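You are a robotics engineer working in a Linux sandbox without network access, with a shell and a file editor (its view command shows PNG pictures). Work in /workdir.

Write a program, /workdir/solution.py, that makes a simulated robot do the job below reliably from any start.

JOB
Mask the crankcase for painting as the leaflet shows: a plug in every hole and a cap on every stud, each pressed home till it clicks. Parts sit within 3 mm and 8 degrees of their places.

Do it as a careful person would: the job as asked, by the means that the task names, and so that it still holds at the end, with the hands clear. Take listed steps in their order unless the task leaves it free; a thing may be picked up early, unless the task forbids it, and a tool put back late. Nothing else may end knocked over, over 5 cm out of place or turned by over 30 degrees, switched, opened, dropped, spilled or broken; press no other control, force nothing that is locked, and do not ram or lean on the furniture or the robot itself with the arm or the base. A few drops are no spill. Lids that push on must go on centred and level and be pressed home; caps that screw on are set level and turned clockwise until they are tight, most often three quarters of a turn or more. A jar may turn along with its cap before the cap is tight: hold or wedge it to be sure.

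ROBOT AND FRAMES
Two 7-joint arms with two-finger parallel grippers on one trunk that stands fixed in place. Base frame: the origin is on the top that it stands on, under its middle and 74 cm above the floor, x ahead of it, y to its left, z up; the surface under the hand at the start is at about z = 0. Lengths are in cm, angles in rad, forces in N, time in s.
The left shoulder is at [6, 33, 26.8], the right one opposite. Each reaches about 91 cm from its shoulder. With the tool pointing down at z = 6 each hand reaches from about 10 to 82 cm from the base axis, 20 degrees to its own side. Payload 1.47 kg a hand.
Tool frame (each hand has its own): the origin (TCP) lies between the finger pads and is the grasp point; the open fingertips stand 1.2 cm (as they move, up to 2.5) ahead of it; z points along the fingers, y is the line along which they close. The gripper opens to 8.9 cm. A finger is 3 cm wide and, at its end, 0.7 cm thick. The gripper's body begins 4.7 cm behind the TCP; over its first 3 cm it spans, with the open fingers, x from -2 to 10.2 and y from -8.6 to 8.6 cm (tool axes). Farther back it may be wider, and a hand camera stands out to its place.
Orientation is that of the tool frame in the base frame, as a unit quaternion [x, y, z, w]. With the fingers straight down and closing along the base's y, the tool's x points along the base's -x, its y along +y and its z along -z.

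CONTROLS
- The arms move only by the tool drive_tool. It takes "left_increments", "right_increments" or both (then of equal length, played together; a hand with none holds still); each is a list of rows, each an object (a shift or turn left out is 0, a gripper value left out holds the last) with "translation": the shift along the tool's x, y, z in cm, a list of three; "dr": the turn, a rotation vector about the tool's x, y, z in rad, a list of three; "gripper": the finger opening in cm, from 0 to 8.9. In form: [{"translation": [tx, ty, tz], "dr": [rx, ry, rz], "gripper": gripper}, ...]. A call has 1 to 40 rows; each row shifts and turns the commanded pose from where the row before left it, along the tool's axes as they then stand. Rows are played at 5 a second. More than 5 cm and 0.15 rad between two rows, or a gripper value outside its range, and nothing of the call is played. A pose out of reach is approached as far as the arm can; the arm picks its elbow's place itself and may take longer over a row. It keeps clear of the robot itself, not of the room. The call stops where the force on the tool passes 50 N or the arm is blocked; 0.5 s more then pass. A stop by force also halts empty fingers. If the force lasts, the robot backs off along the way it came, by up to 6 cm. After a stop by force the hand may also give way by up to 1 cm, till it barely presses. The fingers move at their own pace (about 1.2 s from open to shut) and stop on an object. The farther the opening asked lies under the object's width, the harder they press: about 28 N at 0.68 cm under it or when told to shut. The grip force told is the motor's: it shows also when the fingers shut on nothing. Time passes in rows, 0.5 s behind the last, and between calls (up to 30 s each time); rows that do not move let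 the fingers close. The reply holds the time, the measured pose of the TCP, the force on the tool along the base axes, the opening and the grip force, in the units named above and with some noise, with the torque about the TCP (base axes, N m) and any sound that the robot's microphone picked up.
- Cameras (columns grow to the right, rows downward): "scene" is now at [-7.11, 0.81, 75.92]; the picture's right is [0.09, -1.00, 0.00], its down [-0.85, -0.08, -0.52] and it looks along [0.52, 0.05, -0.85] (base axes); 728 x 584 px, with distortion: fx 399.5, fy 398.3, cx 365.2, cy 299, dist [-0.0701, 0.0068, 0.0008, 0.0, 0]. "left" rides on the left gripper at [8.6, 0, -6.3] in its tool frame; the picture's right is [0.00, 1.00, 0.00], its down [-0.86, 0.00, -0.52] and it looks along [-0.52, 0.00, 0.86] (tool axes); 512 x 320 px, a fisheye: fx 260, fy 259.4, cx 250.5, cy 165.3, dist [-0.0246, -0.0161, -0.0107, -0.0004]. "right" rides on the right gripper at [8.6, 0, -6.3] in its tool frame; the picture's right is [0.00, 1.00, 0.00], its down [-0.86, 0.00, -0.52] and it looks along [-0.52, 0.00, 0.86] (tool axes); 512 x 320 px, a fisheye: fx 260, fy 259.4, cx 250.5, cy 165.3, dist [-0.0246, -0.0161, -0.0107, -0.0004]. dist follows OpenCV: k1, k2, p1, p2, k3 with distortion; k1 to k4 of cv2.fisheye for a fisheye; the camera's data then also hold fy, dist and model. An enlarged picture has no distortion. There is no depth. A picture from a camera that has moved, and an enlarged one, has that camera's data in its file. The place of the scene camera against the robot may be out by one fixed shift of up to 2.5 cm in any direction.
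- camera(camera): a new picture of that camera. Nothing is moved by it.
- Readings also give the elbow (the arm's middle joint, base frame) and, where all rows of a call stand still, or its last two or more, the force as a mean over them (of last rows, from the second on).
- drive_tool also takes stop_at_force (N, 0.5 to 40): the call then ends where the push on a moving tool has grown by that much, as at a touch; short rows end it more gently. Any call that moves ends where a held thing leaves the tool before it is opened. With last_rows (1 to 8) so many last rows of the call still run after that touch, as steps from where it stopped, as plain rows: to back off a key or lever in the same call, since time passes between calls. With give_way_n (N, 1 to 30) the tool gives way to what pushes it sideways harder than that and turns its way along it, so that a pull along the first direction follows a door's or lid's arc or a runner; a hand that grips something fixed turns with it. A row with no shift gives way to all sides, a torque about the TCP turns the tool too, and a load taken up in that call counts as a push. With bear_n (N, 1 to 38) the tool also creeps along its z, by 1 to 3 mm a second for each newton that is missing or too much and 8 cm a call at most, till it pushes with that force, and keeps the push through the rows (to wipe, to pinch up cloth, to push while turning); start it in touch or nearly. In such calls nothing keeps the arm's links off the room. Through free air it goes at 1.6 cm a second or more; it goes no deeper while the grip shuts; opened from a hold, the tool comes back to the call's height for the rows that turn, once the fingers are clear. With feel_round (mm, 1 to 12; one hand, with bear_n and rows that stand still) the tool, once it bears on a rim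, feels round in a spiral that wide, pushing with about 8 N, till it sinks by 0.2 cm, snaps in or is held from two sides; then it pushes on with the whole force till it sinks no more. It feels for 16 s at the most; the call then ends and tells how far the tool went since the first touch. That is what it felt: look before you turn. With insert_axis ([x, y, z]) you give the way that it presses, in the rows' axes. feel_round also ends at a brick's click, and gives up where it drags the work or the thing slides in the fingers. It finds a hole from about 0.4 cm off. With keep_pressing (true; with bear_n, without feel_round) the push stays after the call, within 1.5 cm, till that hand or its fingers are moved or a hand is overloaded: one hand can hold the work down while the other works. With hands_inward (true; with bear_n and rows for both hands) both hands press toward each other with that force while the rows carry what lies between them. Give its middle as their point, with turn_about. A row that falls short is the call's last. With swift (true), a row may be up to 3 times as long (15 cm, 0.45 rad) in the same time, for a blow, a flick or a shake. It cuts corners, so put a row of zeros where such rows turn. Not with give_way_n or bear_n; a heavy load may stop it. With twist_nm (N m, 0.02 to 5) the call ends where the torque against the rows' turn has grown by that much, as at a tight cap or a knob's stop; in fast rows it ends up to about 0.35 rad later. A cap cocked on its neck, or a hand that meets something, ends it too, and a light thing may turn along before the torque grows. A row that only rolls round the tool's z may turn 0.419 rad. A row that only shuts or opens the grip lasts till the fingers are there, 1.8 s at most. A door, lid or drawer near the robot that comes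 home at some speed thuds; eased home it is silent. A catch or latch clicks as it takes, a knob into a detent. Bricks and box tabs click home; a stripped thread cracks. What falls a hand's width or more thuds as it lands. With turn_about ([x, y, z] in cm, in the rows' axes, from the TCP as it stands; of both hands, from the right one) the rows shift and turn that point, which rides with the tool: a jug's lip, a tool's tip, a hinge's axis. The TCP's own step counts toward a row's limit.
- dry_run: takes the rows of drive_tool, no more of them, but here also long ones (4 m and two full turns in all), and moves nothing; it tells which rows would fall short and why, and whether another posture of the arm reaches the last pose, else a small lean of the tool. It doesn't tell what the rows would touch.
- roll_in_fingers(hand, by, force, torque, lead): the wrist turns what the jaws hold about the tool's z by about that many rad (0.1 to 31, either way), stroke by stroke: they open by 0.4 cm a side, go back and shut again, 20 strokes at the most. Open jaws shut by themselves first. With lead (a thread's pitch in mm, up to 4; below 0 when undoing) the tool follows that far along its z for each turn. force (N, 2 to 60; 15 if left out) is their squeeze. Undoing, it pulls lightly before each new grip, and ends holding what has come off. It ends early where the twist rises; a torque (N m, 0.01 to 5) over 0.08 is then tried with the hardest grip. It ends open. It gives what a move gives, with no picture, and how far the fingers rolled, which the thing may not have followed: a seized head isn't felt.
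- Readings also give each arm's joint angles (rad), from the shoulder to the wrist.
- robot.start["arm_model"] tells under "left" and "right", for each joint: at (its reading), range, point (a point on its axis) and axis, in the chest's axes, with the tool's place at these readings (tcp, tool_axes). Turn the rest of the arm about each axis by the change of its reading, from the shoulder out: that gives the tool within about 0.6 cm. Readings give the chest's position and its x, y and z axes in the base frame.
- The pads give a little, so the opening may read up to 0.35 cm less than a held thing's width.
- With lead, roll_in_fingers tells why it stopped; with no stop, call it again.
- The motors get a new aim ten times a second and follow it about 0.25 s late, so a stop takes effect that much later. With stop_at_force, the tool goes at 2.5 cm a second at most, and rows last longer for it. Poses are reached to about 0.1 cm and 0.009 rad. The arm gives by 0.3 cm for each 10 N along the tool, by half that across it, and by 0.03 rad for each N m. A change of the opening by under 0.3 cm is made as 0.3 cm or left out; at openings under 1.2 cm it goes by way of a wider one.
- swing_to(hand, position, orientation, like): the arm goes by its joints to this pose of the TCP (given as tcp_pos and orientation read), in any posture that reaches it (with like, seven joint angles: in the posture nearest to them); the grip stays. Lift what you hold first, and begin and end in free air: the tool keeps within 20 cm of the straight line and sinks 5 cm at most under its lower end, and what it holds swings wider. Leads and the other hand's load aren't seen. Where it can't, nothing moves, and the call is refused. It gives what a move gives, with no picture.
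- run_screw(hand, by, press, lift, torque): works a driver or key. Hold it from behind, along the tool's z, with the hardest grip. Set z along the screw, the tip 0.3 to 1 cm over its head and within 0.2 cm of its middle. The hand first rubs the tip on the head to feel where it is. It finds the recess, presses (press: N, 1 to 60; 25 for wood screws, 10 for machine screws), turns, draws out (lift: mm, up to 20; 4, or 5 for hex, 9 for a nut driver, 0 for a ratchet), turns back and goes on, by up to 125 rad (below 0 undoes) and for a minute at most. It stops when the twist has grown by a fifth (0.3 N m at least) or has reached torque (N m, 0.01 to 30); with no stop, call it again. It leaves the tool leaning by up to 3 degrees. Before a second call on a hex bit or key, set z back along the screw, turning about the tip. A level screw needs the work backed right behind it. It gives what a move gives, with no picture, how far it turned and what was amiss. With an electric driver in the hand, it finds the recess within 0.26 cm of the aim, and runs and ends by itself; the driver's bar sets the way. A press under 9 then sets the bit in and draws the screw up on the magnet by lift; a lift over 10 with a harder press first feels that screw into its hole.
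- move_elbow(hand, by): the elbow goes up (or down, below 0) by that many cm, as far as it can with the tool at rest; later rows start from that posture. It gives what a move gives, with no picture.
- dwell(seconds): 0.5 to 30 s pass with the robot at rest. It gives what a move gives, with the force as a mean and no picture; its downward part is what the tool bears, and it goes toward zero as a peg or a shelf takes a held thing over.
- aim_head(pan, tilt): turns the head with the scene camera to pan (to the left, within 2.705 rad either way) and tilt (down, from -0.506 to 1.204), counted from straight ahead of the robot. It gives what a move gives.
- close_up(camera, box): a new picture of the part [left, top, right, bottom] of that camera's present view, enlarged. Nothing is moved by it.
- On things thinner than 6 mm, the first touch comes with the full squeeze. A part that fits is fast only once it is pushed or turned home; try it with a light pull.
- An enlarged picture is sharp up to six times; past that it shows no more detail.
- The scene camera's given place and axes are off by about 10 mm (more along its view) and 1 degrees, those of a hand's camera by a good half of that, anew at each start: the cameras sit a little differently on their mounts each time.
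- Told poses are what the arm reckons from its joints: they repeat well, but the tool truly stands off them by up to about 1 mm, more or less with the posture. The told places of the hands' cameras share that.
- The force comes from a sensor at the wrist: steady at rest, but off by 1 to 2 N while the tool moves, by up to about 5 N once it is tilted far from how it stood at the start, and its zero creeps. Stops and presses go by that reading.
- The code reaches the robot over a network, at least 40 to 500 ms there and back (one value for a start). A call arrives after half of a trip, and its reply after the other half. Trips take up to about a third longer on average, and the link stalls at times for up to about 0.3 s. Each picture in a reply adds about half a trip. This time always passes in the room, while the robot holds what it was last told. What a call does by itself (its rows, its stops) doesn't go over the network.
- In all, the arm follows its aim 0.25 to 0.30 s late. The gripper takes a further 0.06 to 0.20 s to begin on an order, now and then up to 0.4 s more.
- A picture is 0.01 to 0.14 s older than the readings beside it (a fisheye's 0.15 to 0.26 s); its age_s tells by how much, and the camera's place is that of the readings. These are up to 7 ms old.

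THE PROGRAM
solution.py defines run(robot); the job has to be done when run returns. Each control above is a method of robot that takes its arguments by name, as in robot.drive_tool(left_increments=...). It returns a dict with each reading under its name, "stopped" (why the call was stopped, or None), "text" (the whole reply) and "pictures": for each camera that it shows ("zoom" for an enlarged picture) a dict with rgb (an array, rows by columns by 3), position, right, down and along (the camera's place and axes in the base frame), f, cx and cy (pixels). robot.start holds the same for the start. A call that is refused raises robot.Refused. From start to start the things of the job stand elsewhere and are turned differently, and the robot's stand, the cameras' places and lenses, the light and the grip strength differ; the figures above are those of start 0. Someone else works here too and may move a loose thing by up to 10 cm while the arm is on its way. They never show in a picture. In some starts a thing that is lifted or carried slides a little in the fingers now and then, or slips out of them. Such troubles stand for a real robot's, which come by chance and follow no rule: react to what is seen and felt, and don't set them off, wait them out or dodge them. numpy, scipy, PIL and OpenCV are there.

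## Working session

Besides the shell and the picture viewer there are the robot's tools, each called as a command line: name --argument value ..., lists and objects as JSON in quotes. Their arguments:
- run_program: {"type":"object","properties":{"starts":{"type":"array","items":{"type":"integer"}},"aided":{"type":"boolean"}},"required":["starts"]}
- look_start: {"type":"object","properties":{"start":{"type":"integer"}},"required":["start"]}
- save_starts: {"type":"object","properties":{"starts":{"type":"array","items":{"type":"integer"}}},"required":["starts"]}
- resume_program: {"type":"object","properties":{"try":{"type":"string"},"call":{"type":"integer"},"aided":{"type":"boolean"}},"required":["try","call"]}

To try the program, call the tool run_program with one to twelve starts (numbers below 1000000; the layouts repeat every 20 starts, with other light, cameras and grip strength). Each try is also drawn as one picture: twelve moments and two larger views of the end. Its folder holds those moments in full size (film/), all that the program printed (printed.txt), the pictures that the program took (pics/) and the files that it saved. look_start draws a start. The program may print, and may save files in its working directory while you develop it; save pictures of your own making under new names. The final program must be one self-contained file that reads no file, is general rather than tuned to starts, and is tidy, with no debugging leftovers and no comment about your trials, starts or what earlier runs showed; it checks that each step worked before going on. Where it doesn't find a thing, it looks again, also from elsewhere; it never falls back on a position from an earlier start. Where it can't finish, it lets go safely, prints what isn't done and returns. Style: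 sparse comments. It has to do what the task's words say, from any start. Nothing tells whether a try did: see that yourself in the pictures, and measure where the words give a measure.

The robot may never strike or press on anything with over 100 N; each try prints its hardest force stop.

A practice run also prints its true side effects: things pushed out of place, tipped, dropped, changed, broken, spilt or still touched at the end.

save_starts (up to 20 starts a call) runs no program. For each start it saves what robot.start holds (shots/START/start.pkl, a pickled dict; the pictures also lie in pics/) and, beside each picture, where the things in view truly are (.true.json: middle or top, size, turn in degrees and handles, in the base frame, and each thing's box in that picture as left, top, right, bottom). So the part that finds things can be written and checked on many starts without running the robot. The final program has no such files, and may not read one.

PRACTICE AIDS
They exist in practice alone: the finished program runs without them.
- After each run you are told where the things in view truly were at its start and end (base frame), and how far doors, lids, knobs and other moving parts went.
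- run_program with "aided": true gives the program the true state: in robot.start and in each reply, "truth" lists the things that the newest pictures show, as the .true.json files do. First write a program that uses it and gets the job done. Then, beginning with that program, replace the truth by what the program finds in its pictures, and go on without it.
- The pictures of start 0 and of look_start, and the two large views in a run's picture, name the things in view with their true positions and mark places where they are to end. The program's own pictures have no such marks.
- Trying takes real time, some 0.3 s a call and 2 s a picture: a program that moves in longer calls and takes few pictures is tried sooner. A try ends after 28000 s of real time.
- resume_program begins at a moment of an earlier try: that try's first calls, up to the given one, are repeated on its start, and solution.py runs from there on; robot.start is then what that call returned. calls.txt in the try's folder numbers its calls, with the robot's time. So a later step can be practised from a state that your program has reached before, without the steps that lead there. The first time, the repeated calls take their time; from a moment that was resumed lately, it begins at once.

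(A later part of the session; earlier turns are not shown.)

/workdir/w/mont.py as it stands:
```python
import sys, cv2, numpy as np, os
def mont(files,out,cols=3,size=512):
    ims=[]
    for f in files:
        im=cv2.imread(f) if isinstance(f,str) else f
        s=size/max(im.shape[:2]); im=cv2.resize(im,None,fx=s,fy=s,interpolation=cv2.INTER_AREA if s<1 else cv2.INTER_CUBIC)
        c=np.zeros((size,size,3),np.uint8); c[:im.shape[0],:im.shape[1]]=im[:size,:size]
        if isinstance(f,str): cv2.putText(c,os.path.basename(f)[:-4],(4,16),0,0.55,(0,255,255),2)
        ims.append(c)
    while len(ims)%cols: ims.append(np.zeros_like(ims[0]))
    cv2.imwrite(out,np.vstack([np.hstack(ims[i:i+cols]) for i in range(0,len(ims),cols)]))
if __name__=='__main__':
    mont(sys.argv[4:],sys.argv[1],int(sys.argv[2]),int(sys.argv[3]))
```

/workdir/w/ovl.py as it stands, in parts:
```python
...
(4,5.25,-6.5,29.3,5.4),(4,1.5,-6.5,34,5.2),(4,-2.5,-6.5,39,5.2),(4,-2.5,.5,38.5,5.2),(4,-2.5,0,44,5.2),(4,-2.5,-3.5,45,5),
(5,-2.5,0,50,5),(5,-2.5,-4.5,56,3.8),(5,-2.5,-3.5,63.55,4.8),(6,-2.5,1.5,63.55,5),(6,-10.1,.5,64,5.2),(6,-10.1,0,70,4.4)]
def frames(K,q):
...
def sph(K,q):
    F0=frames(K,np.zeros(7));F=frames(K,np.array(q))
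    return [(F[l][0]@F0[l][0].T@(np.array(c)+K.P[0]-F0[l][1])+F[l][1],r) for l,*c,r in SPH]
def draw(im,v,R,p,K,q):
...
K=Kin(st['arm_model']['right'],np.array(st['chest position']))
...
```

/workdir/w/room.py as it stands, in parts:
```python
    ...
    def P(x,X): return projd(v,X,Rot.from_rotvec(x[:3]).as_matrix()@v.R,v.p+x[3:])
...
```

View /workdir/w/m.png

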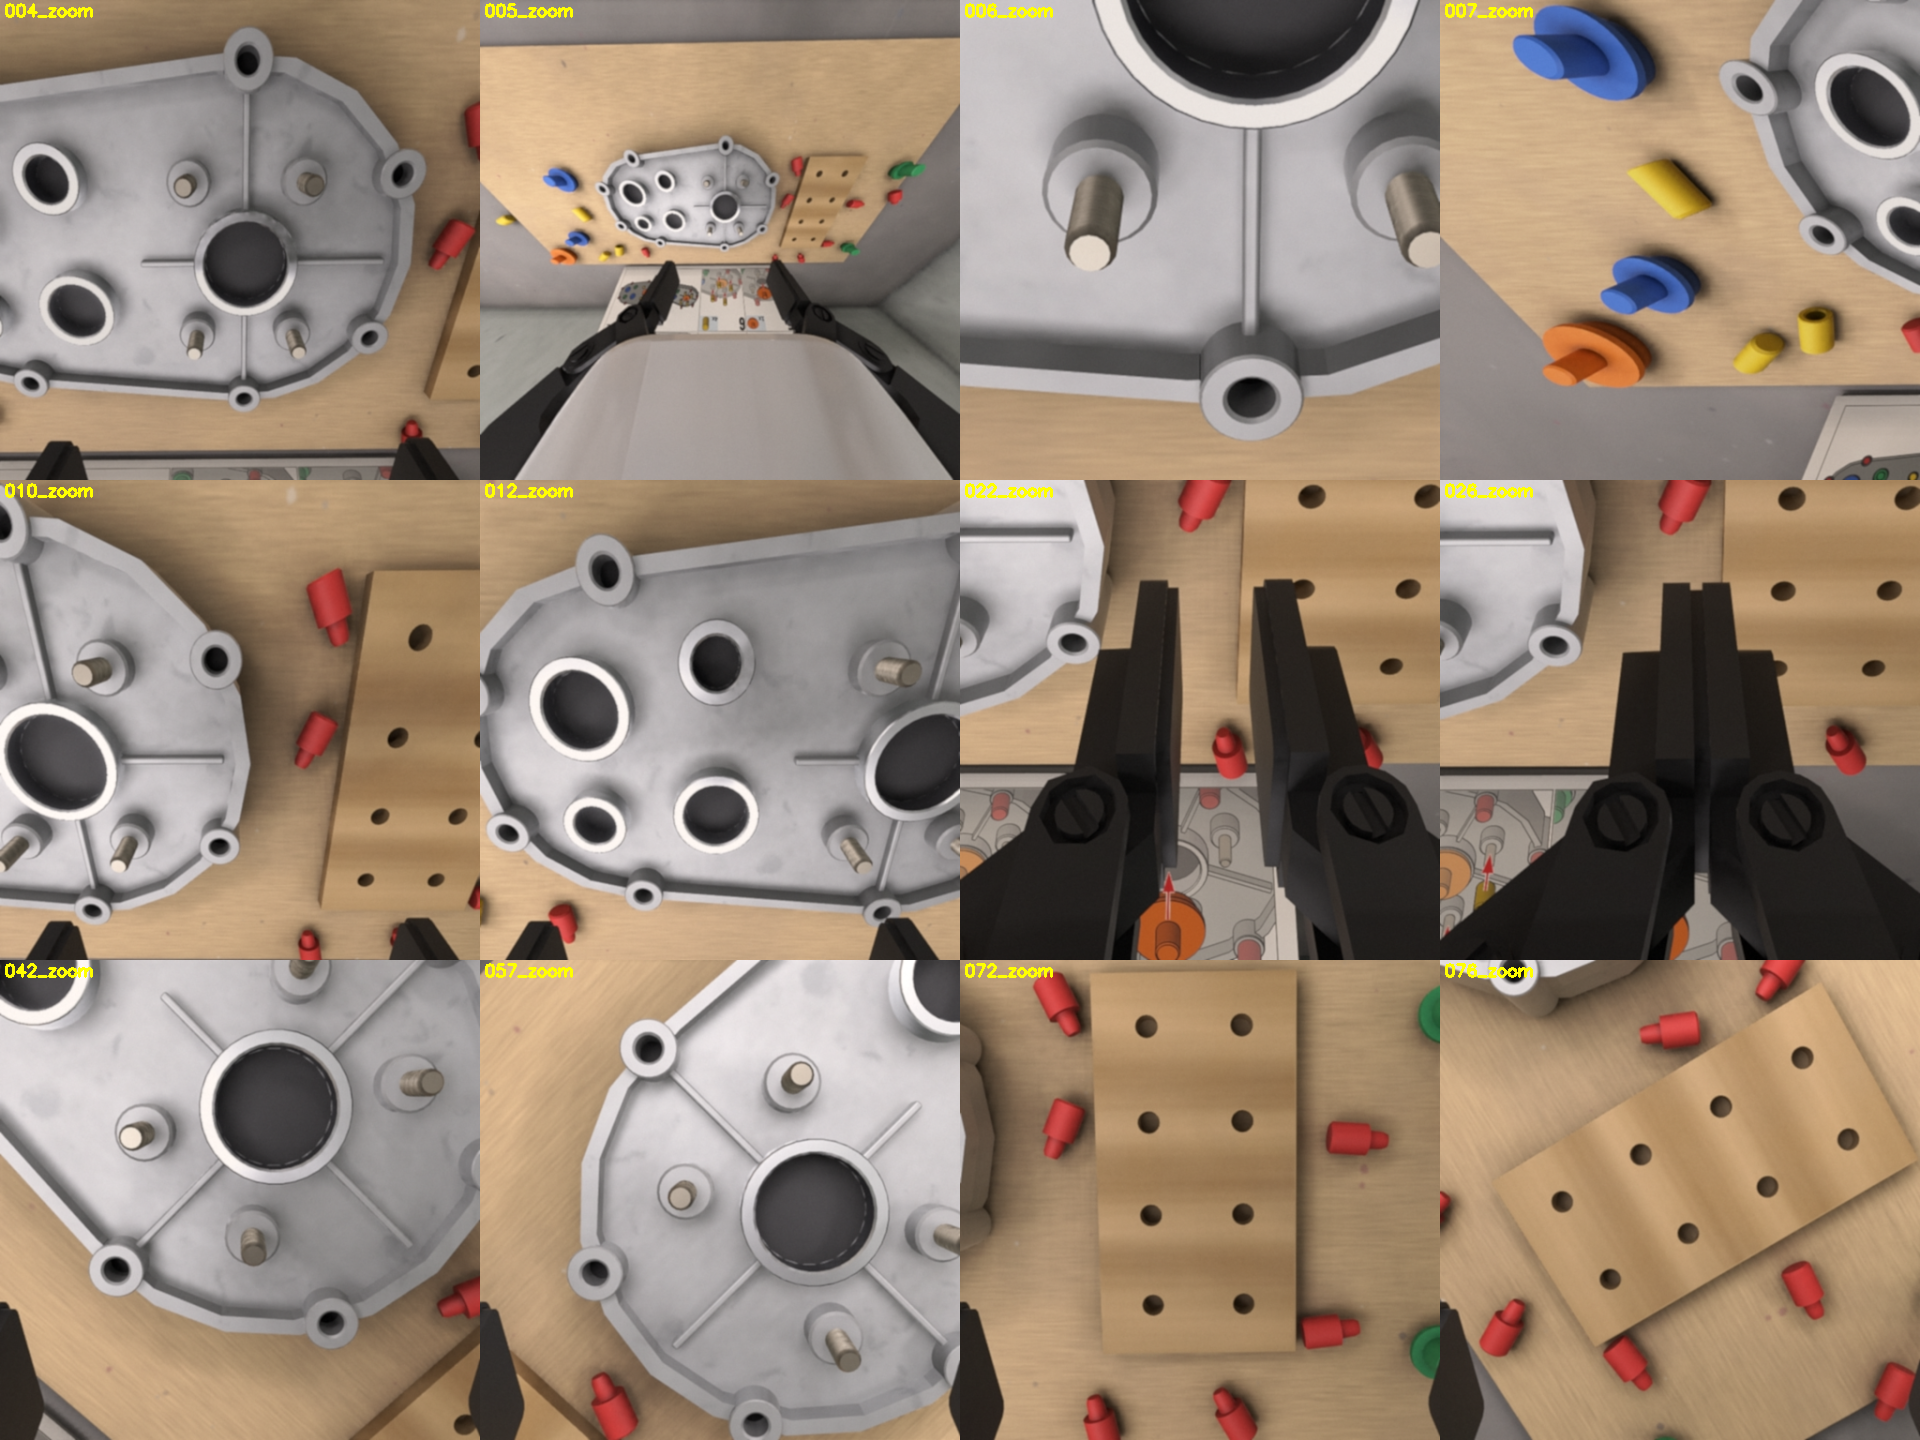

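```bash
cd /workdir/w; python3 - <<'E'
s=open('ovl.py').read()
s=s.replace("(5,-2.5,-4.5,56,3.8),(5,-2.5,-3.5,63.55,4.8)","(5,-2.5,-4.5,54.5,3.8),(5,-2.5,-6.5,59,3.6),(5,-2.5,-5,63.55,4.8)")
s=s.replace("(np.array(c)+K.P[0]-F0[l][1])","(np.array(c)*[1,-np.sign(K.P[0][1]),1]+K.P[0]-F0[l][1])")
open('ovl.py','w').write(s)
E
python3 ovl.py
```

```text
[(13, array([ 6.2, 48.6, 55.5])), (14, array([11.5, 46.3, 57.5]))]
[(13, array([ 9.7, 47.9, 55.5])), (14, array([14.9, 45.2, 57.1]))]
[(7, array([ 2.6, 45.7, 35.1])), (8, array([ 1. , 48.9, 39. ])), (9, array([-1.7, 52.2, 43.2])), (10, array([-4. , 52.5, 47.6])), (11, array([-4.5, 52.2, 51.1])), (12, array([ 0.3, 53.4, 51.8])), (13, array([ 4.1, 54.7, 52.5])), (14, array([ 5.5, 48.8, 53.5]))]
```

View /workdir/w/m.png

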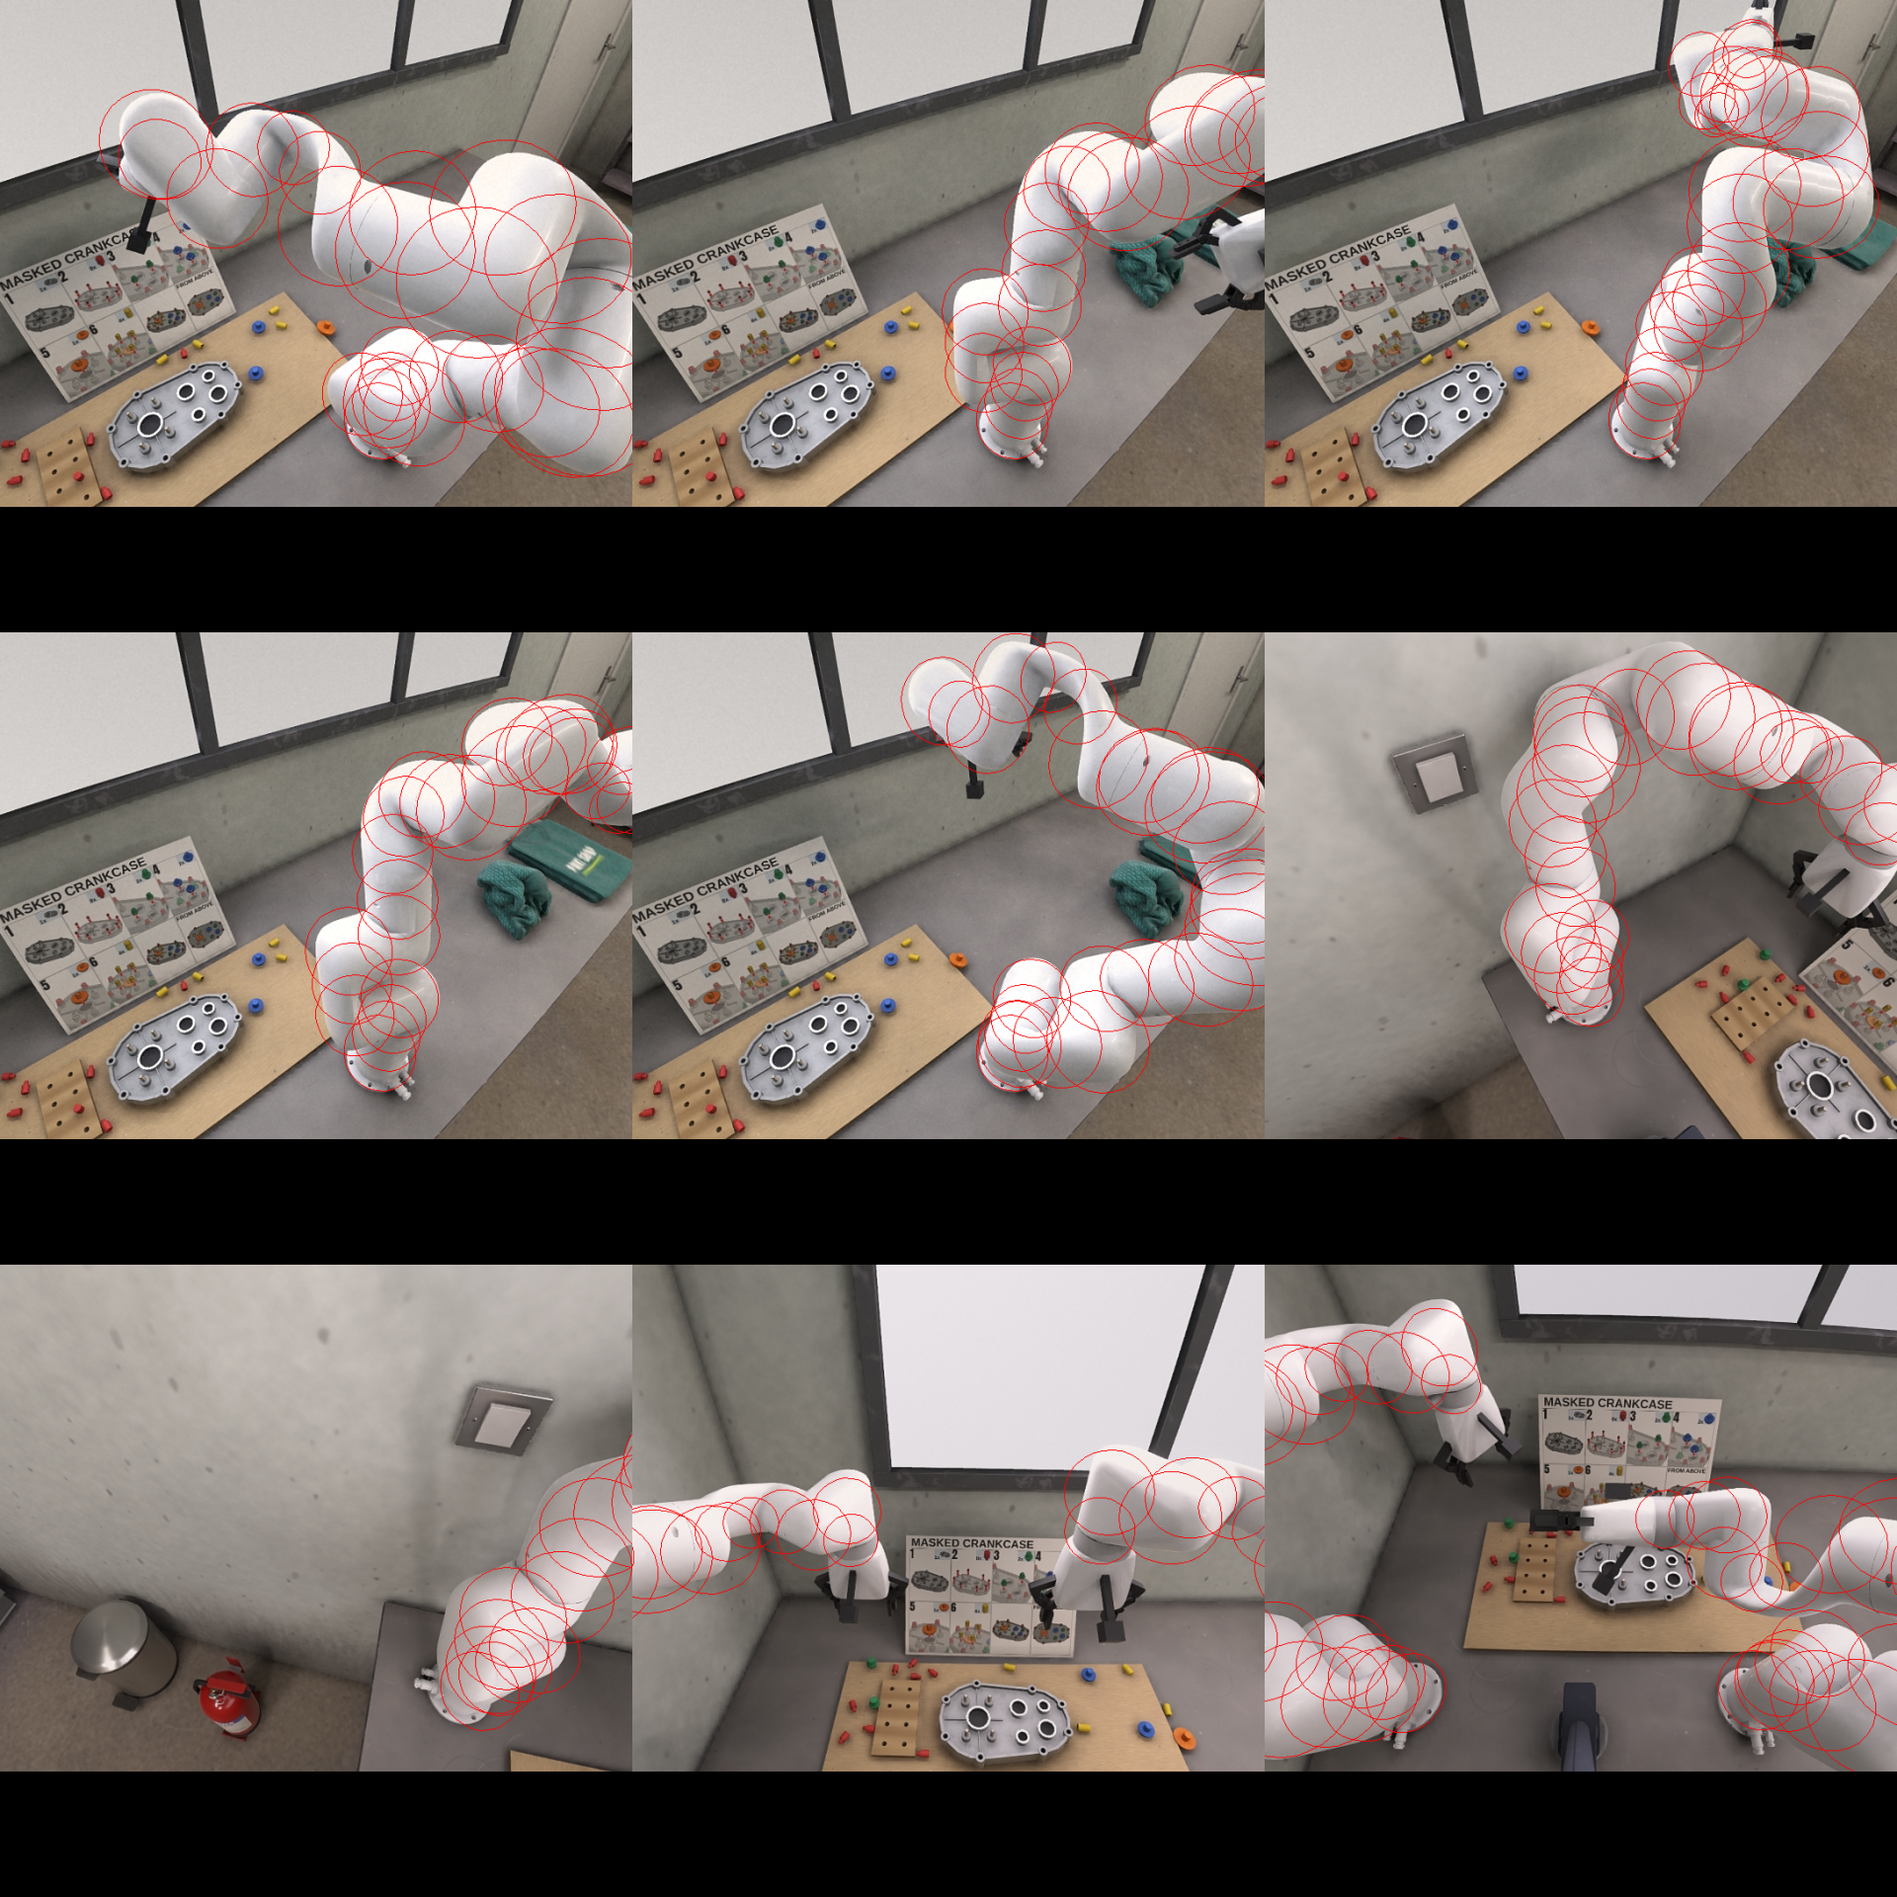

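```bash
cd /workdir; python3 - <<'E'
import pickle,numpy as np,json
np.set_printoptions(precision=3,suppress=True,linewidth=200)
for n in (0,9,15):
    st=pickle.load(open(f'shots/{n}/start.pkl','rb'))
    print(st['chest position'],st['chest axes'],st['head pan, tilt'])
print(list(st.keys())); print({k:(v if k!='rgb' else v.shape) for k,v in st['pictures']['left'].items()})
for h in('left','right'):
    m=st['arm_model'][h]; print(m['range']); print(np.array(m['axis'])[0])
for n in range(20):
    st=pickle.load(open(f'shots/{n}/start.pkl','rb'))
    print(n,st['left_tcp_pos'],np.array(st['left_joint angles']),st['right_tcp_pos'],np.array(st['right_joint angles']))
E
```

```text
[-0.01, 0.03, 26.81] [[1.0, 0.0, 0.0], [0.0, 1.0, 0.0], [0.0, 0.0, 1.0]] [0.091, 1.021]
[0.01, 0.01, 26.79] [[1.0, 0.0004, 0.0], [-0.0004, 1.0, 0.0], [0.0, 0.0, 1.0]] [-0.312, 1.038]
[-0.03, -0.04, 26.8] [[1.0, 0.0004, 0.0], [-0.0004, 1.0, 0.0], [0.0, 0.0, 1.0]] [0.026, 1.03]
['stopped', 'text', 'clock', 'left_tcp_pos', 'left_orientation', 'left_ft_force', 'left_ft_torque', 'left_grip_width', 'left_grasp_force', 'left_joint angles', 'left_elbow', 'right_tcp_pos', 'right_orientation', 'right_ft_force', 'right_ft_torque', 'right_grip_width', 'right_grasp_force', 'right_joint angles', 'right_elbow', 'chest position', 'chest axes', 'head pan, tilt', 'pictures', 'arm_model']
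{'position': array([25.5 , 19.06, 40.9 ]), 'right': array([-0.005,  1.   , -0.001]), 'down': array([0.856, 0.005, 0.517]), 'along': array([ 0.517,  0.002, -0.856]), 'f': 260.0, 'cx': 250.5, 'cy': 165.3, 'fy': 259.4, 'dist': array([-0.025, -0.016, -0.011, -0.   ]), 'model': 'fisheye', 'age_s': 0.194, 'rgb': (320, 512, 3)}
[[-3.05433, 3.05433], [-2.02458, 2.05949], [-3.05433, 3.05433], [-0.05236, 3.15905], [-3.05433, 3.05433], [-1.65806, 3.10669], [-3.05433, 3.05433]]
[ 0.  0. -1.]
[[-3.05433, 3.05433], [-2.02458, 2.05949], [-3.05433, 3.05433], [-0.05236, 3.15905], [-3.05433, 3.05433], [-1.65806, 3.10669], [-3.05433, 3.05433]]
[0. 0. 1.]
0 [37.43, 38.15, 32.36] [-0.873 -0.654  0.51   2.257  0.302  1.478  2.66 ] [46.2, -2.45, 36.41] [ 0.48   0.105  0.183  1.527 -0.019  1.511 -2.478]
1 [36.37, 14.59, 33.6] [ 1.075 -0.468 -0.41   2.135 -0.185  1.44  -2.414] [42.18, -19.12, 28.87] [ 1.412 -0.513 -0.853  2.162 -0.389  1.351 -2.424]
2 [34.5, 18.49, 34.93] [ 0.915 -0.569 -0.318  2.182 -0.169  1.508 -2.485] [43.83, -14.81, 28.66] [ 1.454 -0.333 -0.881  2.077 -0.265  1.29  -2.468]
3 [46.99, 42.56, 27.17] [-1.004 -0.251  0.703  2.112  0.171  1.227  2.768] [38.78, -5.56, 32.11] [ 0.63  -0.176  0.061  1.963  0.01   1.354 -2.456]
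4 [35.58, 16.21, 34.0] [ 1.077 -0.525 -0.421  2.161 -0.208  1.471 -2.412] [42.32, -18.72, 27.69] [ 1.419 -0.497 -0.869  2.185 -0.387  1.312 -2.426]
5 [35.39, 29.78, 31.9] [ 0.792 -0.733 -0.471  2.323 -0.311  1.501 -2.688] [38.24, -8.31, 35.8] [ 0.773 -0.243 -0.103  1.92  -0.024  1.463 -2.466]
6 [38.71, 25.39, 35.61] [ 1.237 -0.686 -0.679  2.103 -0.41   1.604 -2.475] [38.83, -5.15, 31.78] [ 0.63  -0.168  0.066  1.963  0.01   1.344 -2.449]
7 [39.36, 24.38, 32.2] [ 0.866 -0.527 -0.471  2.203 -0.232  1.421 -2.655] [37.99, -9.35, 31.17] [ 0.845 -0.281 -0.183  2.084 -0.051  1.335 -2.459]
8 [41.23, 20.91, 28.17] [ 0.372 -0.356 -0.037  2.241 -0.012  1.257 -2.8  ] [37.82, -10.23, 31.23] [ 0.831 -0.304 -0.183  2.103 -0.052  1.339 -2.47 ]
9 [43.42, 16.01, 25.73] [ 1.005 -0.25  -0.531  2.18  -0.136  1.182 -2.601] [33.53, -20.23, 34.71] [ 1.077 -0.675 -0.435  2.22  -0.267  1.55  -2.407]
10 [37.41, 27.37, 32.9] [ 0.979 -0.682 -0.564  2.238 -0.344  1.51  -2.595] [45.86, -6.12, 25.94] [ 0.511  0.017  0.084  1.929 -0.002  1.194 -2.548]
11 [36.49, 28.45, 35.24] [ 0.904 -0.688 -0.504  2.189 -0.311  1.576 -2.641] [45.46, -8.76, 27.87] [ 0.478 -0.049  0.07   1.95   0.003  1.243 -2.594]
12 [42.02, 48.14, 29.88] [-0.763 -0.316  0.316  2.143  0.101  1.302  2.651] [38.94, -4.17, 32.74] [ 0.651 -0.143  0.063  1.911  0.009  1.374 -2.431]
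13 [35.07, 17.39, 33.99] [ 0.768 -0.517 -0.206  2.19  -0.103  1.459 -2.541] [37.53, -11.11, 35.77] [ 0.869 -0.323 -0.215  1.99  -0.068  1.47  -2.47 ]
14 [41.91, 19.56, 27.55] [ 0.668 -0.328 -0.272  2.224 -0.093  1.237 -2.702] [43.78, -14.96, 27.76] [ 1.454 -0.335 -0.89   2.101 -0.271  1.267 -2.468]
15 [34.13, 19.14, 34.58] [ 1.087 -0.637 -0.436  2.204 -0.255  1.527 -2.4  ] [43.59, -15.53, 26.41] [ 1.454 -0.353 -0.904  2.145 -0.29   1.234 -2.461]
16 [51.23, 35.67, 26.31] [ 1.262  1.096 -1.946  1.936  0.99   1.712  2.332] [38.13, -8.78, 28.61] [ 0.764 -0.257 -0.105  2.14  -0.03   1.258 -2.47 ]
17 [40.92, 21.61, 28.24] [ 0.656 -0.393 -0.29   2.253 -0.115  1.269 -2.721] [37.69, -10.62, 35.23] [ 0.876 -0.312 -0.216  1.995 -0.066  1.452 -2.464]
18 [38.59, 25.53, 28.82] [ 0.939 -0.6   -0.559  2.32  -0.311  1.36  -2.613] [57.84, -5.54, 26.37] [ 0.012  0.454  0.627  1.424 -0.267  1.349 -2.494]
19 [35.4, 16.72, 34.3] [ 0.927 -0.511 -0.314  2.162 -0.152  1.471 -2.477] [44.07, -14.04, 27.22] [ 1.456 -0.291 -0.894  2.093 -0.237  1.243 -2.482]
```

```bash
mkdir -p /workdir/src; cd /workdir/src; cat > a_geom.py <<'E'
"""Masks a crankcase: plugs in its holes and caps on its studs, in the leaflet's order."""
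import cv2
import numpy as np
from scipy.ndimage import gaussian_filter, map_coordinates
from scipy.optimize import least_squares
from scipy.spatial.transform import Rotation

# Lengths are in cm, poses are 4x4 matrices in the base frame.
X, Y, Z = np.eye(3)
BOARD_TOP = 1.2
BOSS_TOP = 4.8


class Trouble(Exception):
    """A step did not work; the job may go on with another try."""


def unit(v):
    v = np.asarray(v, float)
    return v / np.maximum(np.linalg.norm(v, axis=-1, keepdims=True), 1e-9)


def pose(position=(0, 0, 0), turn=(0, 0, 0)):
    T = np.eye(4)
    T[:3, :3] = Rotation.from_rotvec(turn).as_matrix()
    T[:3, 3] = position
    return T


def frame(position, z, x):
    z = unit(z)
    y = unit(np.cross(z, x))
    T = np.eye(4)
    T[:3] = np.column_stack([np.cross(y, z), y, z, position])
    return T


def apply(T, points):
    return points @ np.swapaxes(T[..., :3, :3], -1, -2) + (T[:3, 3] if T.ndim == 2 else T[..., None, :3, 3])


def inverse(T):
    return np.linalg.inv(T)


def rotvec(T):
    return Rotation.from_matrix(T[..., :3, :3]).as_rotvec()


def heading(angle):
    return np.array([np.cos(angle), np.sin(angle), 0.0])


def grid(*axes):
    return np.stack(np.meshgrid(*axes, indexing='ij'), -1).reshape(-1, len(axes))


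class Solid:
    """A box or, if round, a cylinder along its z, given by its pose and half sizes."""

    def __init__(self, T, half, round=False):
        self.T, self.half, self.round = T, np.array(half, float), round

    def distance(self, points):
        x, y, z = np.moveaxis(np.abs((points - self.T[:3, 3]) @ self.T[:3, :3]), -1, 0)
        sides = [np.hypot(x, y) - self.half[0]] if self.round else [x - self.half[0], y - self.half[1]]
        sides.append(z - self.half[2])
        return np.sqrt(sum(np.maximum(s, 0) ** 2 for s in sides)) + np.minimum(np.maximum.reduce(sides), 0)


def box(T, low, high):
    low, high = np.array(low, float), np.array(high, float)
    return Solid(T @ pose((low + high) / 2), (high - low) / 2)


def cylinder(T, radius, z0, z1):
    return Solid(T @ pose((0, 0, (z0 + z1) / 2)), (radius, radius, (z1 - z0) / 2), True)


def clearance(solids, centres, radii, limit=3.0):
    """The least gap between the solids and each set of balls; centres is (sets, balls, 3)."""
    middles = (centres.max(0) + centres.min(0)) / 2
    reach = np.linalg.norm(centres.max(0) - middles, axis=1) + radii + limit
    gaps = np.full(len(centres), limit)
    for solid in solids:
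        near = solid.distance(middles) < reach
        if near.any():
            gaps = np.minimum(gaps, (solid.distance(centres[:, near]) - radii[near]).min(1))
    return gaps


E
cat > b_arm.py <<'E'
# The right arm as balls (link, x, y, z, radius) about its shoulder, all joints at zero; the left is its mirror image.
ARM_BALLS = np.array([
    (0, 0, 0, -22, 7), (0, 0, 0, -14, 6), (1, 0, 0, -7, 5.5), (1, 0, 0, 0, 5.8), (2, 0, 7.5, 0, 5.7),
    (2, 0, 7.5, 6, 5.5), (2, 0, 7.5, 11.5, 5.7), (2, 0, 0, 11.5, 5.5), (2, 0, 0, 17, 5.2), (3, 0, 1, 23, 5),
    (3, 2.5, 2.5, 27, 5), (3, 5.25, 2.5, 29.3, 5.5), (3, 5.25, -2.5, 29.3, 5.2), (4, 5.25, -6.7, 29.3, 5.7),
    (4, 1.5, -6.5, 34, 5.4), (4, -2.5, -6.5, 39, 5.4), (4, -2.5, 0.5, 38.5, 5.4), (4, -2.5, 0, 44, 5.2),
    (4, -2.5, -3.5, 45, 5), (5, -2.5, 0, 50, 5), (5, -2.5, -4.5, 54.5, 3.8), (5, -2.5, -6.5, 59, 3.6),
    (5, -2.5, -5, 63.55, 4.8), (6, -2.5, 1.5, 63.55, 5.2), (6, -10.1, 0.5, 63, 5.4), (6, -10.1, 0, 69.5, 4.6)])
# The gripper's body, camera and fittings as balls (x, y, z, radius) in the tool frame.
BODY_BALLS = np.array(
    [(x, y, -5.8, 1.25) for x in (-1.3, 1.3) for y in (-4.1, -1.4, 1.4, 4.1)]
    + [(0, y, z, r) for y in (-2.2, 2.2) for z, r in ((-8.3, 3.4), (-12.3, 3.9))]
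    + [(9, 0, -8.2, 2.6), (6, 0, -10.5, 1.3), (-4.2, 0, -9.6, 2), (-4.2, 0, -11.2, 2), (0, -5.5, -16.5, 1.5)])
PAD = 1.5


def fingertip(width):
    return np.sqrt(30.25 - (width / 2 - 0.9) ** 2) - 2.99


def hand_balls(width, fine=False):
    """The hand at this opening as (x, y, z, radius); fine gives the fingers as points of their surface."""
    tip, y = fingertip(width), width / 2
    corner = np.array([0, np.interp(width, (0, 3.2, 8.9), (4.7, 6, 8)),
                       np.interp(width, (0, 3.2, 8.9), (-4, -4.8, -7)), 1.25])
    joint = np.array([0, y + 1.1, tip - 4.6, 1.15])
    side = [joint + (corner - joint) * s for s in (0, 0.33, 0.67, 1)] + [(corner + (0, 4, -9, 1.25)) / 2]
    if fine:
        xs = np.linspace(-1.55, 1.55, 9)
        side += [*grid(xs, (y, y + 0.35, y + 0.7), [tip], [0]),
                 *grid(xs[::2], (y, y + 0.7), tip - np.array([0.4, 0.8, 1.3, 1.9, 2.6, 3.4, 4.2]), [0]),
                 *grid((-0.85, 0, 0.85), [y + 1.35], tip - np.array([0.9, 1.6, 2.4, 3.2]), [0])]
    else:
        side += [*grid((-0.8, 0.8), [y + 0.5], tip - np.array([0.7, 2, 3.3]), [1.1])]
    return np.vstack([side, np.array(side) * (1, -1, 1, 1), BODY_BALLS])


class Arm:
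    """Kinematics and body of one arm; joint angles come as rows, many postures at once."""

    def __init__(self, start, side):
        model, axes = start['arm_model'][side], np.array(start['chest axes'])
        self.side, self.sign = side, 1 if side == 'right' else -1
        self.at, self.limits = np.array(model['at']), np.array(model['range']) + (0.12, -0.12)
        self.points = np.array(model['point']) @ axes + start['chest position']
        self.axes = unit(np.array(model['axis']) @ axes)
        tool_axes = np.array(model['tool_axes']) @ axes
        self.tool_at = frame(np.array(model['tcp']) @ axes + start['chest position'], tool_axes[2], tool_axes[0])
        self.twists = np.zeros((7, 4, 4))
        self.twists[:, :3, :3] = np.cross(np.eye(3), self.axes[:, None])
        self.twists[:, :3, 3] = np.cross(self.points, self.axes)
        self.link = ARM_BALLS[:, 0].astype(int)
        upright = np.c_[ARM_BALLS[:, 1:4] * (1, self.sign, 1) + self.points[0], np.ones(len(self.link))]
        self.centres = inverse(self.links(np.zeros((1, 7)))[0, self.link]) @ upright[..., None]

    def links(self, q):
        angle = (q - self.at)[..., None, None]
        steps = np.eye(4) + np.sin(angle) * self.twists + (1 - np.cos(angle)) * (self.twists @ self.twists)
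        chain = [np.broadcast_to(np.eye(4), (len(q), 4, 4))]
        for i in range(7):
            chain.append(chain[-1] @ steps[:, i])
        return np.stack(chain, 1)

    def tool(self, q):
        return self.links(q)[:, 7] @ self.tool_at

    def balls(self, q, hand):
        links = self.links(q)
        arm = (links[:, self.link] @ self.centres)[..., :3, 0]
        centres = np.concatenate([arm, apply(links[:, 7] @ self.tool_at, hand[:, :3])], 1)
        return centres, np.r_[ARM_BALLS[:, 4], hand[:, 3]]

    def solve(self, targets, q, steps=25):
        """Postures for the targets from the guesses q, the third joint kept; also which of them are valid."""
        q = np.array(q, float)
        for _ in range(steps):
            links = self.links(q)
            tools = links[:, 7] @ self.tool_at
            error = np.c_[(targets[:, :3, 3] - tools[:, :3, 3]) / 30, rotvec(targets @ inverse(tools))]
            if np.abs(error).max() < 1e-5:
                break
            axes = (links[:, :7, :3, :3] @ self.axes[..., None])[..., 0]
            pivots = (links[:, :7, :3, :3] @ self.points[..., None])[..., 0] + links[:, :7, :3, 3]
            J = np.concatenate([np.cross(axes, tools[:, None, :3, 3] - pivots) / 30, axes], 2)
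            J[:, 2] = 0
            change = (J @ np.linalg.solve(J.transpose(0, 2, 1) @ J + 1e-3 * np.eye(6), error[..., None]))[..., 0]
            q += change * np.minimum(1, 0.6 / np.maximum(np.abs(change).max(1, keepdims=True), 1e-9))
        q = (q + np.pi) % (2 * np.pi) - np.pi
        inside = ((q > self.limits[:, 0]) & (q < self.limits[:, 1])).all(1)
        return q, inside & (np.abs(error).max(1) < 1e-3) & (q[:, 3] > 0.6) & (q[:, 3] < 2.95)

    def postures(self, targets):
        """Valid postures for the targets, with the index of the target of each."""
        rows = grid(np.arange(len(targets)), (-1.2, -0.7, -0.25, 0.25, 0.7), (-1.6, 0, 1.6))
        index = rows[:, 0].astype(int)
        away = targets[index, :3, 3] - 20 * targets[index, :3, 2] - self.points[0]
        q = np.tile([0, -0.1, 0, 1.8, 0, 1.2, 0], (len(rows), 1))
        q[:, 0] = self.sign * np.arctan2(away[:, 1], away[:, 0]) - rows[:, 1]
        q[:, 2], q[:, 4] = rows[:, 1], rows[:, 2]
        q, valid = self.solve(targets[index], q)
        _, first = np.unique(np.c_[index, q.round(1)][valid], axis=0, return_index=True)
        return q[valid][first], index[valid][first]


E
cat > c_motion.py <<'E'
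class Hand(Arm):
    """One arm with its planning and its moves."""

    def __init__(self, job, side):
        super().__init__(job.robot.start, side)
        self.job, self.robot = job, job.robot
        self.rng = np.random.default_rng(1)
        self.aim = self.pose
        self.opening = self.width
        self.load = np.zeros((0, 4))
        self.mount = np.eye(4)

    def reading(self, name):
        return np.array(self.job.state[f'{self.side}_{name}'])

    @property
    def q(self):
        return self.reading('joint angles')

    @property
    def width(self):
        return float(np.clip(self.reading('grip_width'), 0, 8.9))

    @property
    def pose(self):
        return pose(self.reading('tcp_pos'), Rotation.from_quat(self.reading('orientation')).as_rotvec())

    def shape(self):
        return np.vstack([hand_balls(self.width), self.load])

    def room(self, q, hand=None, solids=None):
        """The least gap of each posture to the room, the other arm and itself."""
        centres, radii = self.balls(q, self.shape() if hand is None else hand)
        link = np.r_[self.link, np.full(len(radii) - len(self.link), 7)]
        other = self.job.other(self)
        others, other_radii = other.balls(other.q[None], other.shape())
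        solids = self.job.solids() if solids is None else solids
        gaps = [clearance(solids, centres[:, link > 1], radii[link > 1])]
        for a, b, rb in ((link > 1, others, other_radii + 2), (link > 4, centres[:, link < 3], radii[link < 3]),
                         (link == 7, centres[:, link == 4], radii[link == 4])):
            squares = ((centres[:, a] ** 2).sum(2)[:, :, None] + (b ** 2).sum(2)[:, None]
                       - 2 * centres[:, a] @ b.transpose(0, 2, 1))
            gaps.append((np.sqrt(np.maximum(squares, 0)) - radii[a, None] - rb).min((1, 2)))
        return np.minimum.reduce(gaps)

    def strain(self, q):
        """How awkward each posture is."""
        edge = np.minimum(q - self.limits[:, 0], self.limits[:, 1] - q).min(1)
        return (3 * np.maximum(0.35 - edge, 0) + 4 * np.maximum(0.5 - np.abs(q[:, 5]), 0) + 0.3 * np.abs(q[:, 2])
                + 2 * np.maximum(1 - q[:, 3], 0) + 0.15 * np.abs(q[:, 4]) + 0.12 * np.abs(q - self.q).sum(1))

    def route(self, goal):
        """Postures that lead to the goal through free air, or None."""
        start, solids = self.q, self.job.solids()
        ends = self.room(np.array([start, goal]), solids=solids)

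        def free(a, b):
            q = np.linspace(a, b, int(np.abs(a - b).max() / 0.04) + 3)
            need = np.minimum.reduce([np.full(len(q), 2.0), ends[0] - 0.15 + 4 * np.abs(q - start).max(1),
                                      ends[1] - 0.15 + 4 * np.abs(q - goal).max(1)])
            return all((self.room(q[part], solids=solids) >= need[part]).all() for part in (np.s_[::6], np.s_[:]))

        if free(start, goal):
            return [goal]
        trees = [[[start]], [[goal]]]
        for n in range(300):
            near, far = trees[n % 2], trees[1 - n % 2]
            path = near[self.rng.integers(len(near)) if n % 4 < 2 else 0]
            via = path[-1] + (far[0][0] - path[-1]) * self.rng.uniform(0, 0.6)
            via = np.clip(via + self.rng.normal(0, 0.12 + n / 500, 7), *self.limits.T)
            if self.room(via[None], solids=solids)[0] < 2.5 or not free(path[-1], via):
                continue
            near.append(path + [via])
            for back in sorted(far, key=lambda p: np.abs(p[-1] - via).sum())[:2]:
                if free(via, back[-1]):
                    whole = near[-1] + back[::-1]
                    return (whole if n % 2 == 0 else whole[::-1])[1:]
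        return None

    def travel(self, goal):
        for _ in range(4):
            path = self.route(goal)
            if path is None:
                raise Trouble('no free way')
            if all(self.swing(q) for q in path):
                return
        raise Trouble('the arm does not follow its way')

    def swing(self, goal):
        """Goes straight by the joints, in short stages; tells whether the arm kept to them."""
        start = self.q
        stages = int(np.ceil((np.abs(goal - start) / (0.6, 0.5, 0.6, 0.6, 0.9, 0.8, 1.6)).max() + 1e-6))
        for q in np.linspace(start, goal, stages + 1)[1:]:
            target = self.tool(q[None])[0]
            try:
                self.job.state = self.robot.swing_to(
                    hand=self.side, position=target[:3, 3].tolist(), like=q.tolist(),
                    orientation=Rotation.from_matrix(target[:3, :3]).as_quat().tolist())
            except self.robot.Refused as refusal:
                print('refused', self.q, q, refusal)
                raise Trouble('the move was refused')
            self.aim = target
            if self.job.state['stopped']:
                self.aim = self.pose
                raise Trouble(self.job.state['stopped'])
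            if np.abs(self.q - q).max() > 0.2:
                print('off', q, self.q - q)
                return False
        return True

    def reach(self, targets, costs=0.0, margin=1.5):
        """Goes to the best of these poses; gives its index."""
        targets = np.array(targets)
        q, index = self.postures(targets)
        if len(q):
            gaps = self.room(q)
            cost = self.strain(q) + (np.zeros(len(targets)) + costs)[index] + 0.5 * (3 - gaps)
            for i in [i for i in np.argsort(cost) if gaps[i] > margin][:4]:
                if self.route(q[i]):
                    self.travel(q[i])
                    return index[i]
        raise Trouble('out of reach')

    def drive(self, rows, **options):
        self.job.state = self.robot.drive_tool(**{f'{self.side}_increments': rows}, **options)
        if self.job.state['stopped'] or 'bear_n' in options:
            self.aim = self.pose
        return self.job.state

    def line(self, target, step=1.0, **options):
        """Moves the tool straight to the target; gives why it stopped, if it did."""
        change = inverse(self.aim) @ target
        shift, turn = change[:3, 3], rotvec(change)
        count = int(np.clip(np.ceil(max(np.linalg.norm(shift) / step, np.linalg.norm(turn) / 0.1)), 1, 40))
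        rows = [{'translation': (shift @ pose(turn=turn * i / count)[:3, :3] / count).tolist(),
                 'dr': (turn / count).tolist()} for i in range(count)]
        self.aim = target
        return self.drive(rows, **options)['stopped']

    def grip(self, opening):
        self.opening = float(opening)
        self.drive([{'gripper': self.opening}, {}])

    def look(self, point, size):
        """A picture by the hand's camera of about that many cm round the point."""
        nominal = self.robot.start['pictures'][self.side]
        start = pose(self.robot.start[f'{self.side}_tcp_pos'], Rotation.from_quat(self.robot.start[f'{self.side}_orientation']).as_rotvec())
        camera = self.pose @ inverse(start) @ frame(nominal['position'], nominal['along'], nominal['right']) @ self.mount
        x, y, z = apply(inverse(camera), np.asarray(point, float))
        angle = np.arctan2(np.hypot(x, y), z)
        middle = unit([x, y]) * angle * (1 + nominal['dist'][0] * angle ** 2) * nominal['f'] + (nominal['cx'], nominal['cy'])
        half = np.clip(nominal['f'] * size / 2 / np.linalg.norm([x, y, z]), 40, 159)
        middle = np.clip(middle, half, np.array(nominal['rgb'].shape[1::-1]) - half)
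        return self.robot.close_up(camera=self.side, box=np.r_[middle - half, middle + half].round().astype(int).tolist())['pictures']['zoom']


E
cat > x_base.py <<'E'
import time,pickle
np.set_printoptions(precision=3,suppress=True,linewidth=200)
RIM=np.array([(7.7,0),(6.5,-12.2),(2.95,-18.02),(-2.95,-18.02),(-6.5,-12.2),(-7.7,0),(-3.85,6.668),(3.85,6.668)])
class XJob:
    def __init__(s,robot,c):
        s.robot=robot; s.state=robot.start; s.case=pose((*c,0)); s.left=Hand(s,'left'); s.right=Hand(s,'right'); s.log=[]
    def other(s,h): return s.left if h is s.right else s.right
    def solids(s):
        C=s.case; I=np.eye(4)
        return [box(I,(-50,-200,-20),(200,200,0)),box(C,(-16.5,-42,0),(15.4,31,1.2)),box(C,(-7,12.5,0),(10,21.5,3.8)),box(C,(-8.7,-19,0),(8.7,7.7,4.8)),box(C,(-4.2,-3.2,0),(4.2,3.2,6.8)),
          box(C@pose((16.3,0,0),(0,.52,0)),(0,-29,0),(5,17.5,31)),box(C,(34,-200,0),(60,200,200)),box(C,(-100,54.5,0),(60,100,200)),box(I,(-12,-5,0),(9,5,30)),box(I,(-14,-6,0),(4,6,85))]
    def snap(s,h,p,size,name=''):
        z=h.look(p,size); s.log.append((name,h.side,dict(s.state),z)); return z
    def save(s): pickle.dump(s.log,open('log.pkl','wb'))
def tilted(p,az,tilt):
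    """tool leaning by tilt towards its own x; az is where the tool's x heads"""
    d=heading(az); return frame(p,-Z*np.cos(tilt)+d*np.sin(tilt),d*np.cos(tilt)+Z*np.sin(tilt))
def aimed(p,dist,az,el):
    """tool pose whose camera looks at p from dist, heading az (view dir), el below level"""
    v=heading(az)*np.cos(el)-Z*np.sin(el); cam=frame(np.array(p)-v*dist,v,np.cross(v,Z) if el<1.57 else np.cross(heading(az),Z))
    return cam@inverse(frame((8.6,0,-6.3),(-.52,0,.86),Y))
def show(h,tag):
    s=h.job.state; e=inverse(h.aim)@h.pose
    print(tag,'t',s['clock'],'pos',h.pose[:3,3],'err',e[:3,3],rotvec(e),'F',h.reading('ft_force'),'w',h.reading('grip_width'),h.reading('grasp_force'),'q',h.q.round(2),s['stopped'])
E
cat > x1.py <<'E'
def run(robot):
    J=XJob(robot,(32.5,3.5)); R,L=J.right,J.left
    t0=time.time()
    L.grip(3); R.grip(3)
    L.reach([tilted((30,30,35),a,0) for a in (np.pi,2.5,-2.5)]); show(L,'park')
    for name,p in (('large',(39.6,-20.8,2.4)),('wide',(42.6,-37.3,2.4)),('cap',(26.4,-18.3,1.9)),('cap',(27.6,-27.8,1.9))):
        for el in (1.5,.9,.6):
            try:
                R.reach([aimed(p,d,a,el) @ f for d in (16,20) for a in np.arange(0,6.28,.52) for f in [np.eye(4)]]); show(R,name)
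                J.snap(R,p,7,name)
            except Trouble as e: print(name,el,e)
    p=np.array([28,18.5,3.8])
    R.reach([tilted(p+(0,0,8),a,0) for a in (np.pi/2,-np.pi/2)]); show(R,'hover'); T=R.aim.copy()
    J.snap(R,p,6,'hover')
    T[2,3]=3.8-1.2+2.5; R.line(T,stop_at_force=8); show(R,'down'); J.snap(R,p,6,'down')
    R.grip(0); show(R,'grip'); J.snap(R,p,6,'grip')
    T[2,3]+=8; R.line(T); show(R,'up'); J.snap(R,p+(0,0,8),6,'up')
    h=np.array([32.5-7.7,3.5,4.8])
    R.reach([tilted(h+(0,0,6),a,0) for a in (np.pi,)],margin=1); show(R,'over'); T=R.aim.copy()
    T[2,3]=4.8+.5+2.5+1.0; R.line(T); show(R,'near'); J.snap(R,h,6,'near')
    for i in range(14):
        T[2,3]-=.1; R.line(T); show(R,'in%d'%i); tx=J.state['text']
        if 'ound' in tx or 'click' in tx: print(tx)
        if abs(R.reading('ft_force')[2])>32: break
    J.snap(R,h,6,'in')
    R.grip(3); show(R,'open'); T[2,3]+=6; R.line(T); J.snap(R,h,6,'out')
    print(J.state['text']); print(time.time()-t0); J.save()
E
cat > mk.sh <<'E'
#!/bin/bash
cd /workdir/src; cat "$@" > ../solution.py
E
chmod +x mk.sh; ./mk.sh a_geom.py b_arm.py c_motion.py x_base.py x1.py; cd ..; python3 - <<'E'
import pickle,time,numpy as np
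import solution as S
from solution import *
class Rb: pass
r=Rb(); r.start=pickle.load(open('shots/15/start.pkl','rb'))
J=XJob(r,(32.5,3.5))
for h in (J.left,J.right):
    print(h.tool(h.q[None])[0],h.pose,h.room(h.q[None]))
t=time.time(); T=np.array([aimed((39.6,-20.8,2.4),16,a,.6) for a in np.arange(0,6.28,.52)]); q,i=J.right.postures(T); print(time.time()-t,len(q)); g=J.right.room(q); print(time.time()-t)
print(np.c_[i,q,g,J.right.strain(q)][::4])
E
```

```text
[[-1.    -0.002  0.003 34.102]
 [-0.002  1.    -0.001 19.07 ]
 [-0.003 -0.001 -1.    34.625]
 [ 0.     0.     0.     1.   ]] [[-1.    -0.004  0.002 34.13 ]
 [-0.004  1.    -0.002 19.14 ]
 [-0.002 -0.002 -1.    34.58 ]
 [ 0.     0.     0.     1.   ]] [1.426]
[[ -1.      0.001  -0.001  43.58 ]
 [  0.001   1.      0.002 -15.577]
 [  0.001   0.002  -1.     26.439]
 [  0.      0.      0.      1.   ]] [[ -1.      0.002  -0.002  43.59 ]
 [  0.002   1.      0.    -15.53 ]
 [  0.002  -0.     -1.     26.41 ]
 [  0.      0.      0.      1.   ]] [3.]
0.039974212646484375 26
0.045259952545166016
[[ 0.     1.079  0.768  0.25   2.863 -1.801  1.808 -2.732 -3.16   1.552]
 [ 3.    -1.303  0.997  0.7    2.258  0.594  1.173 -2.668 -3.16   1.388]
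 [ 4.    -0.554  1.019  0.25   1.696  0.62   1.75  -2.714 -3.16   1.357]
 [ 5.     0.026  1.333 -0.25   1.009  0.715  2.309 -2.86  -6.674  1.894]
 [ 9.     1.468  1.293 -0.7    1.473 -0.2    1.789  2.398 -5.515  1.205]
 [10.     1.835  1.878 -1.2    1.42  -2.89  -1.378 -1.177 -8.445  2.927]
 [12.     1.792  0.752 -0.25   2.827 -1.59   1.332 -2.722 -5.16   1.261]]
```

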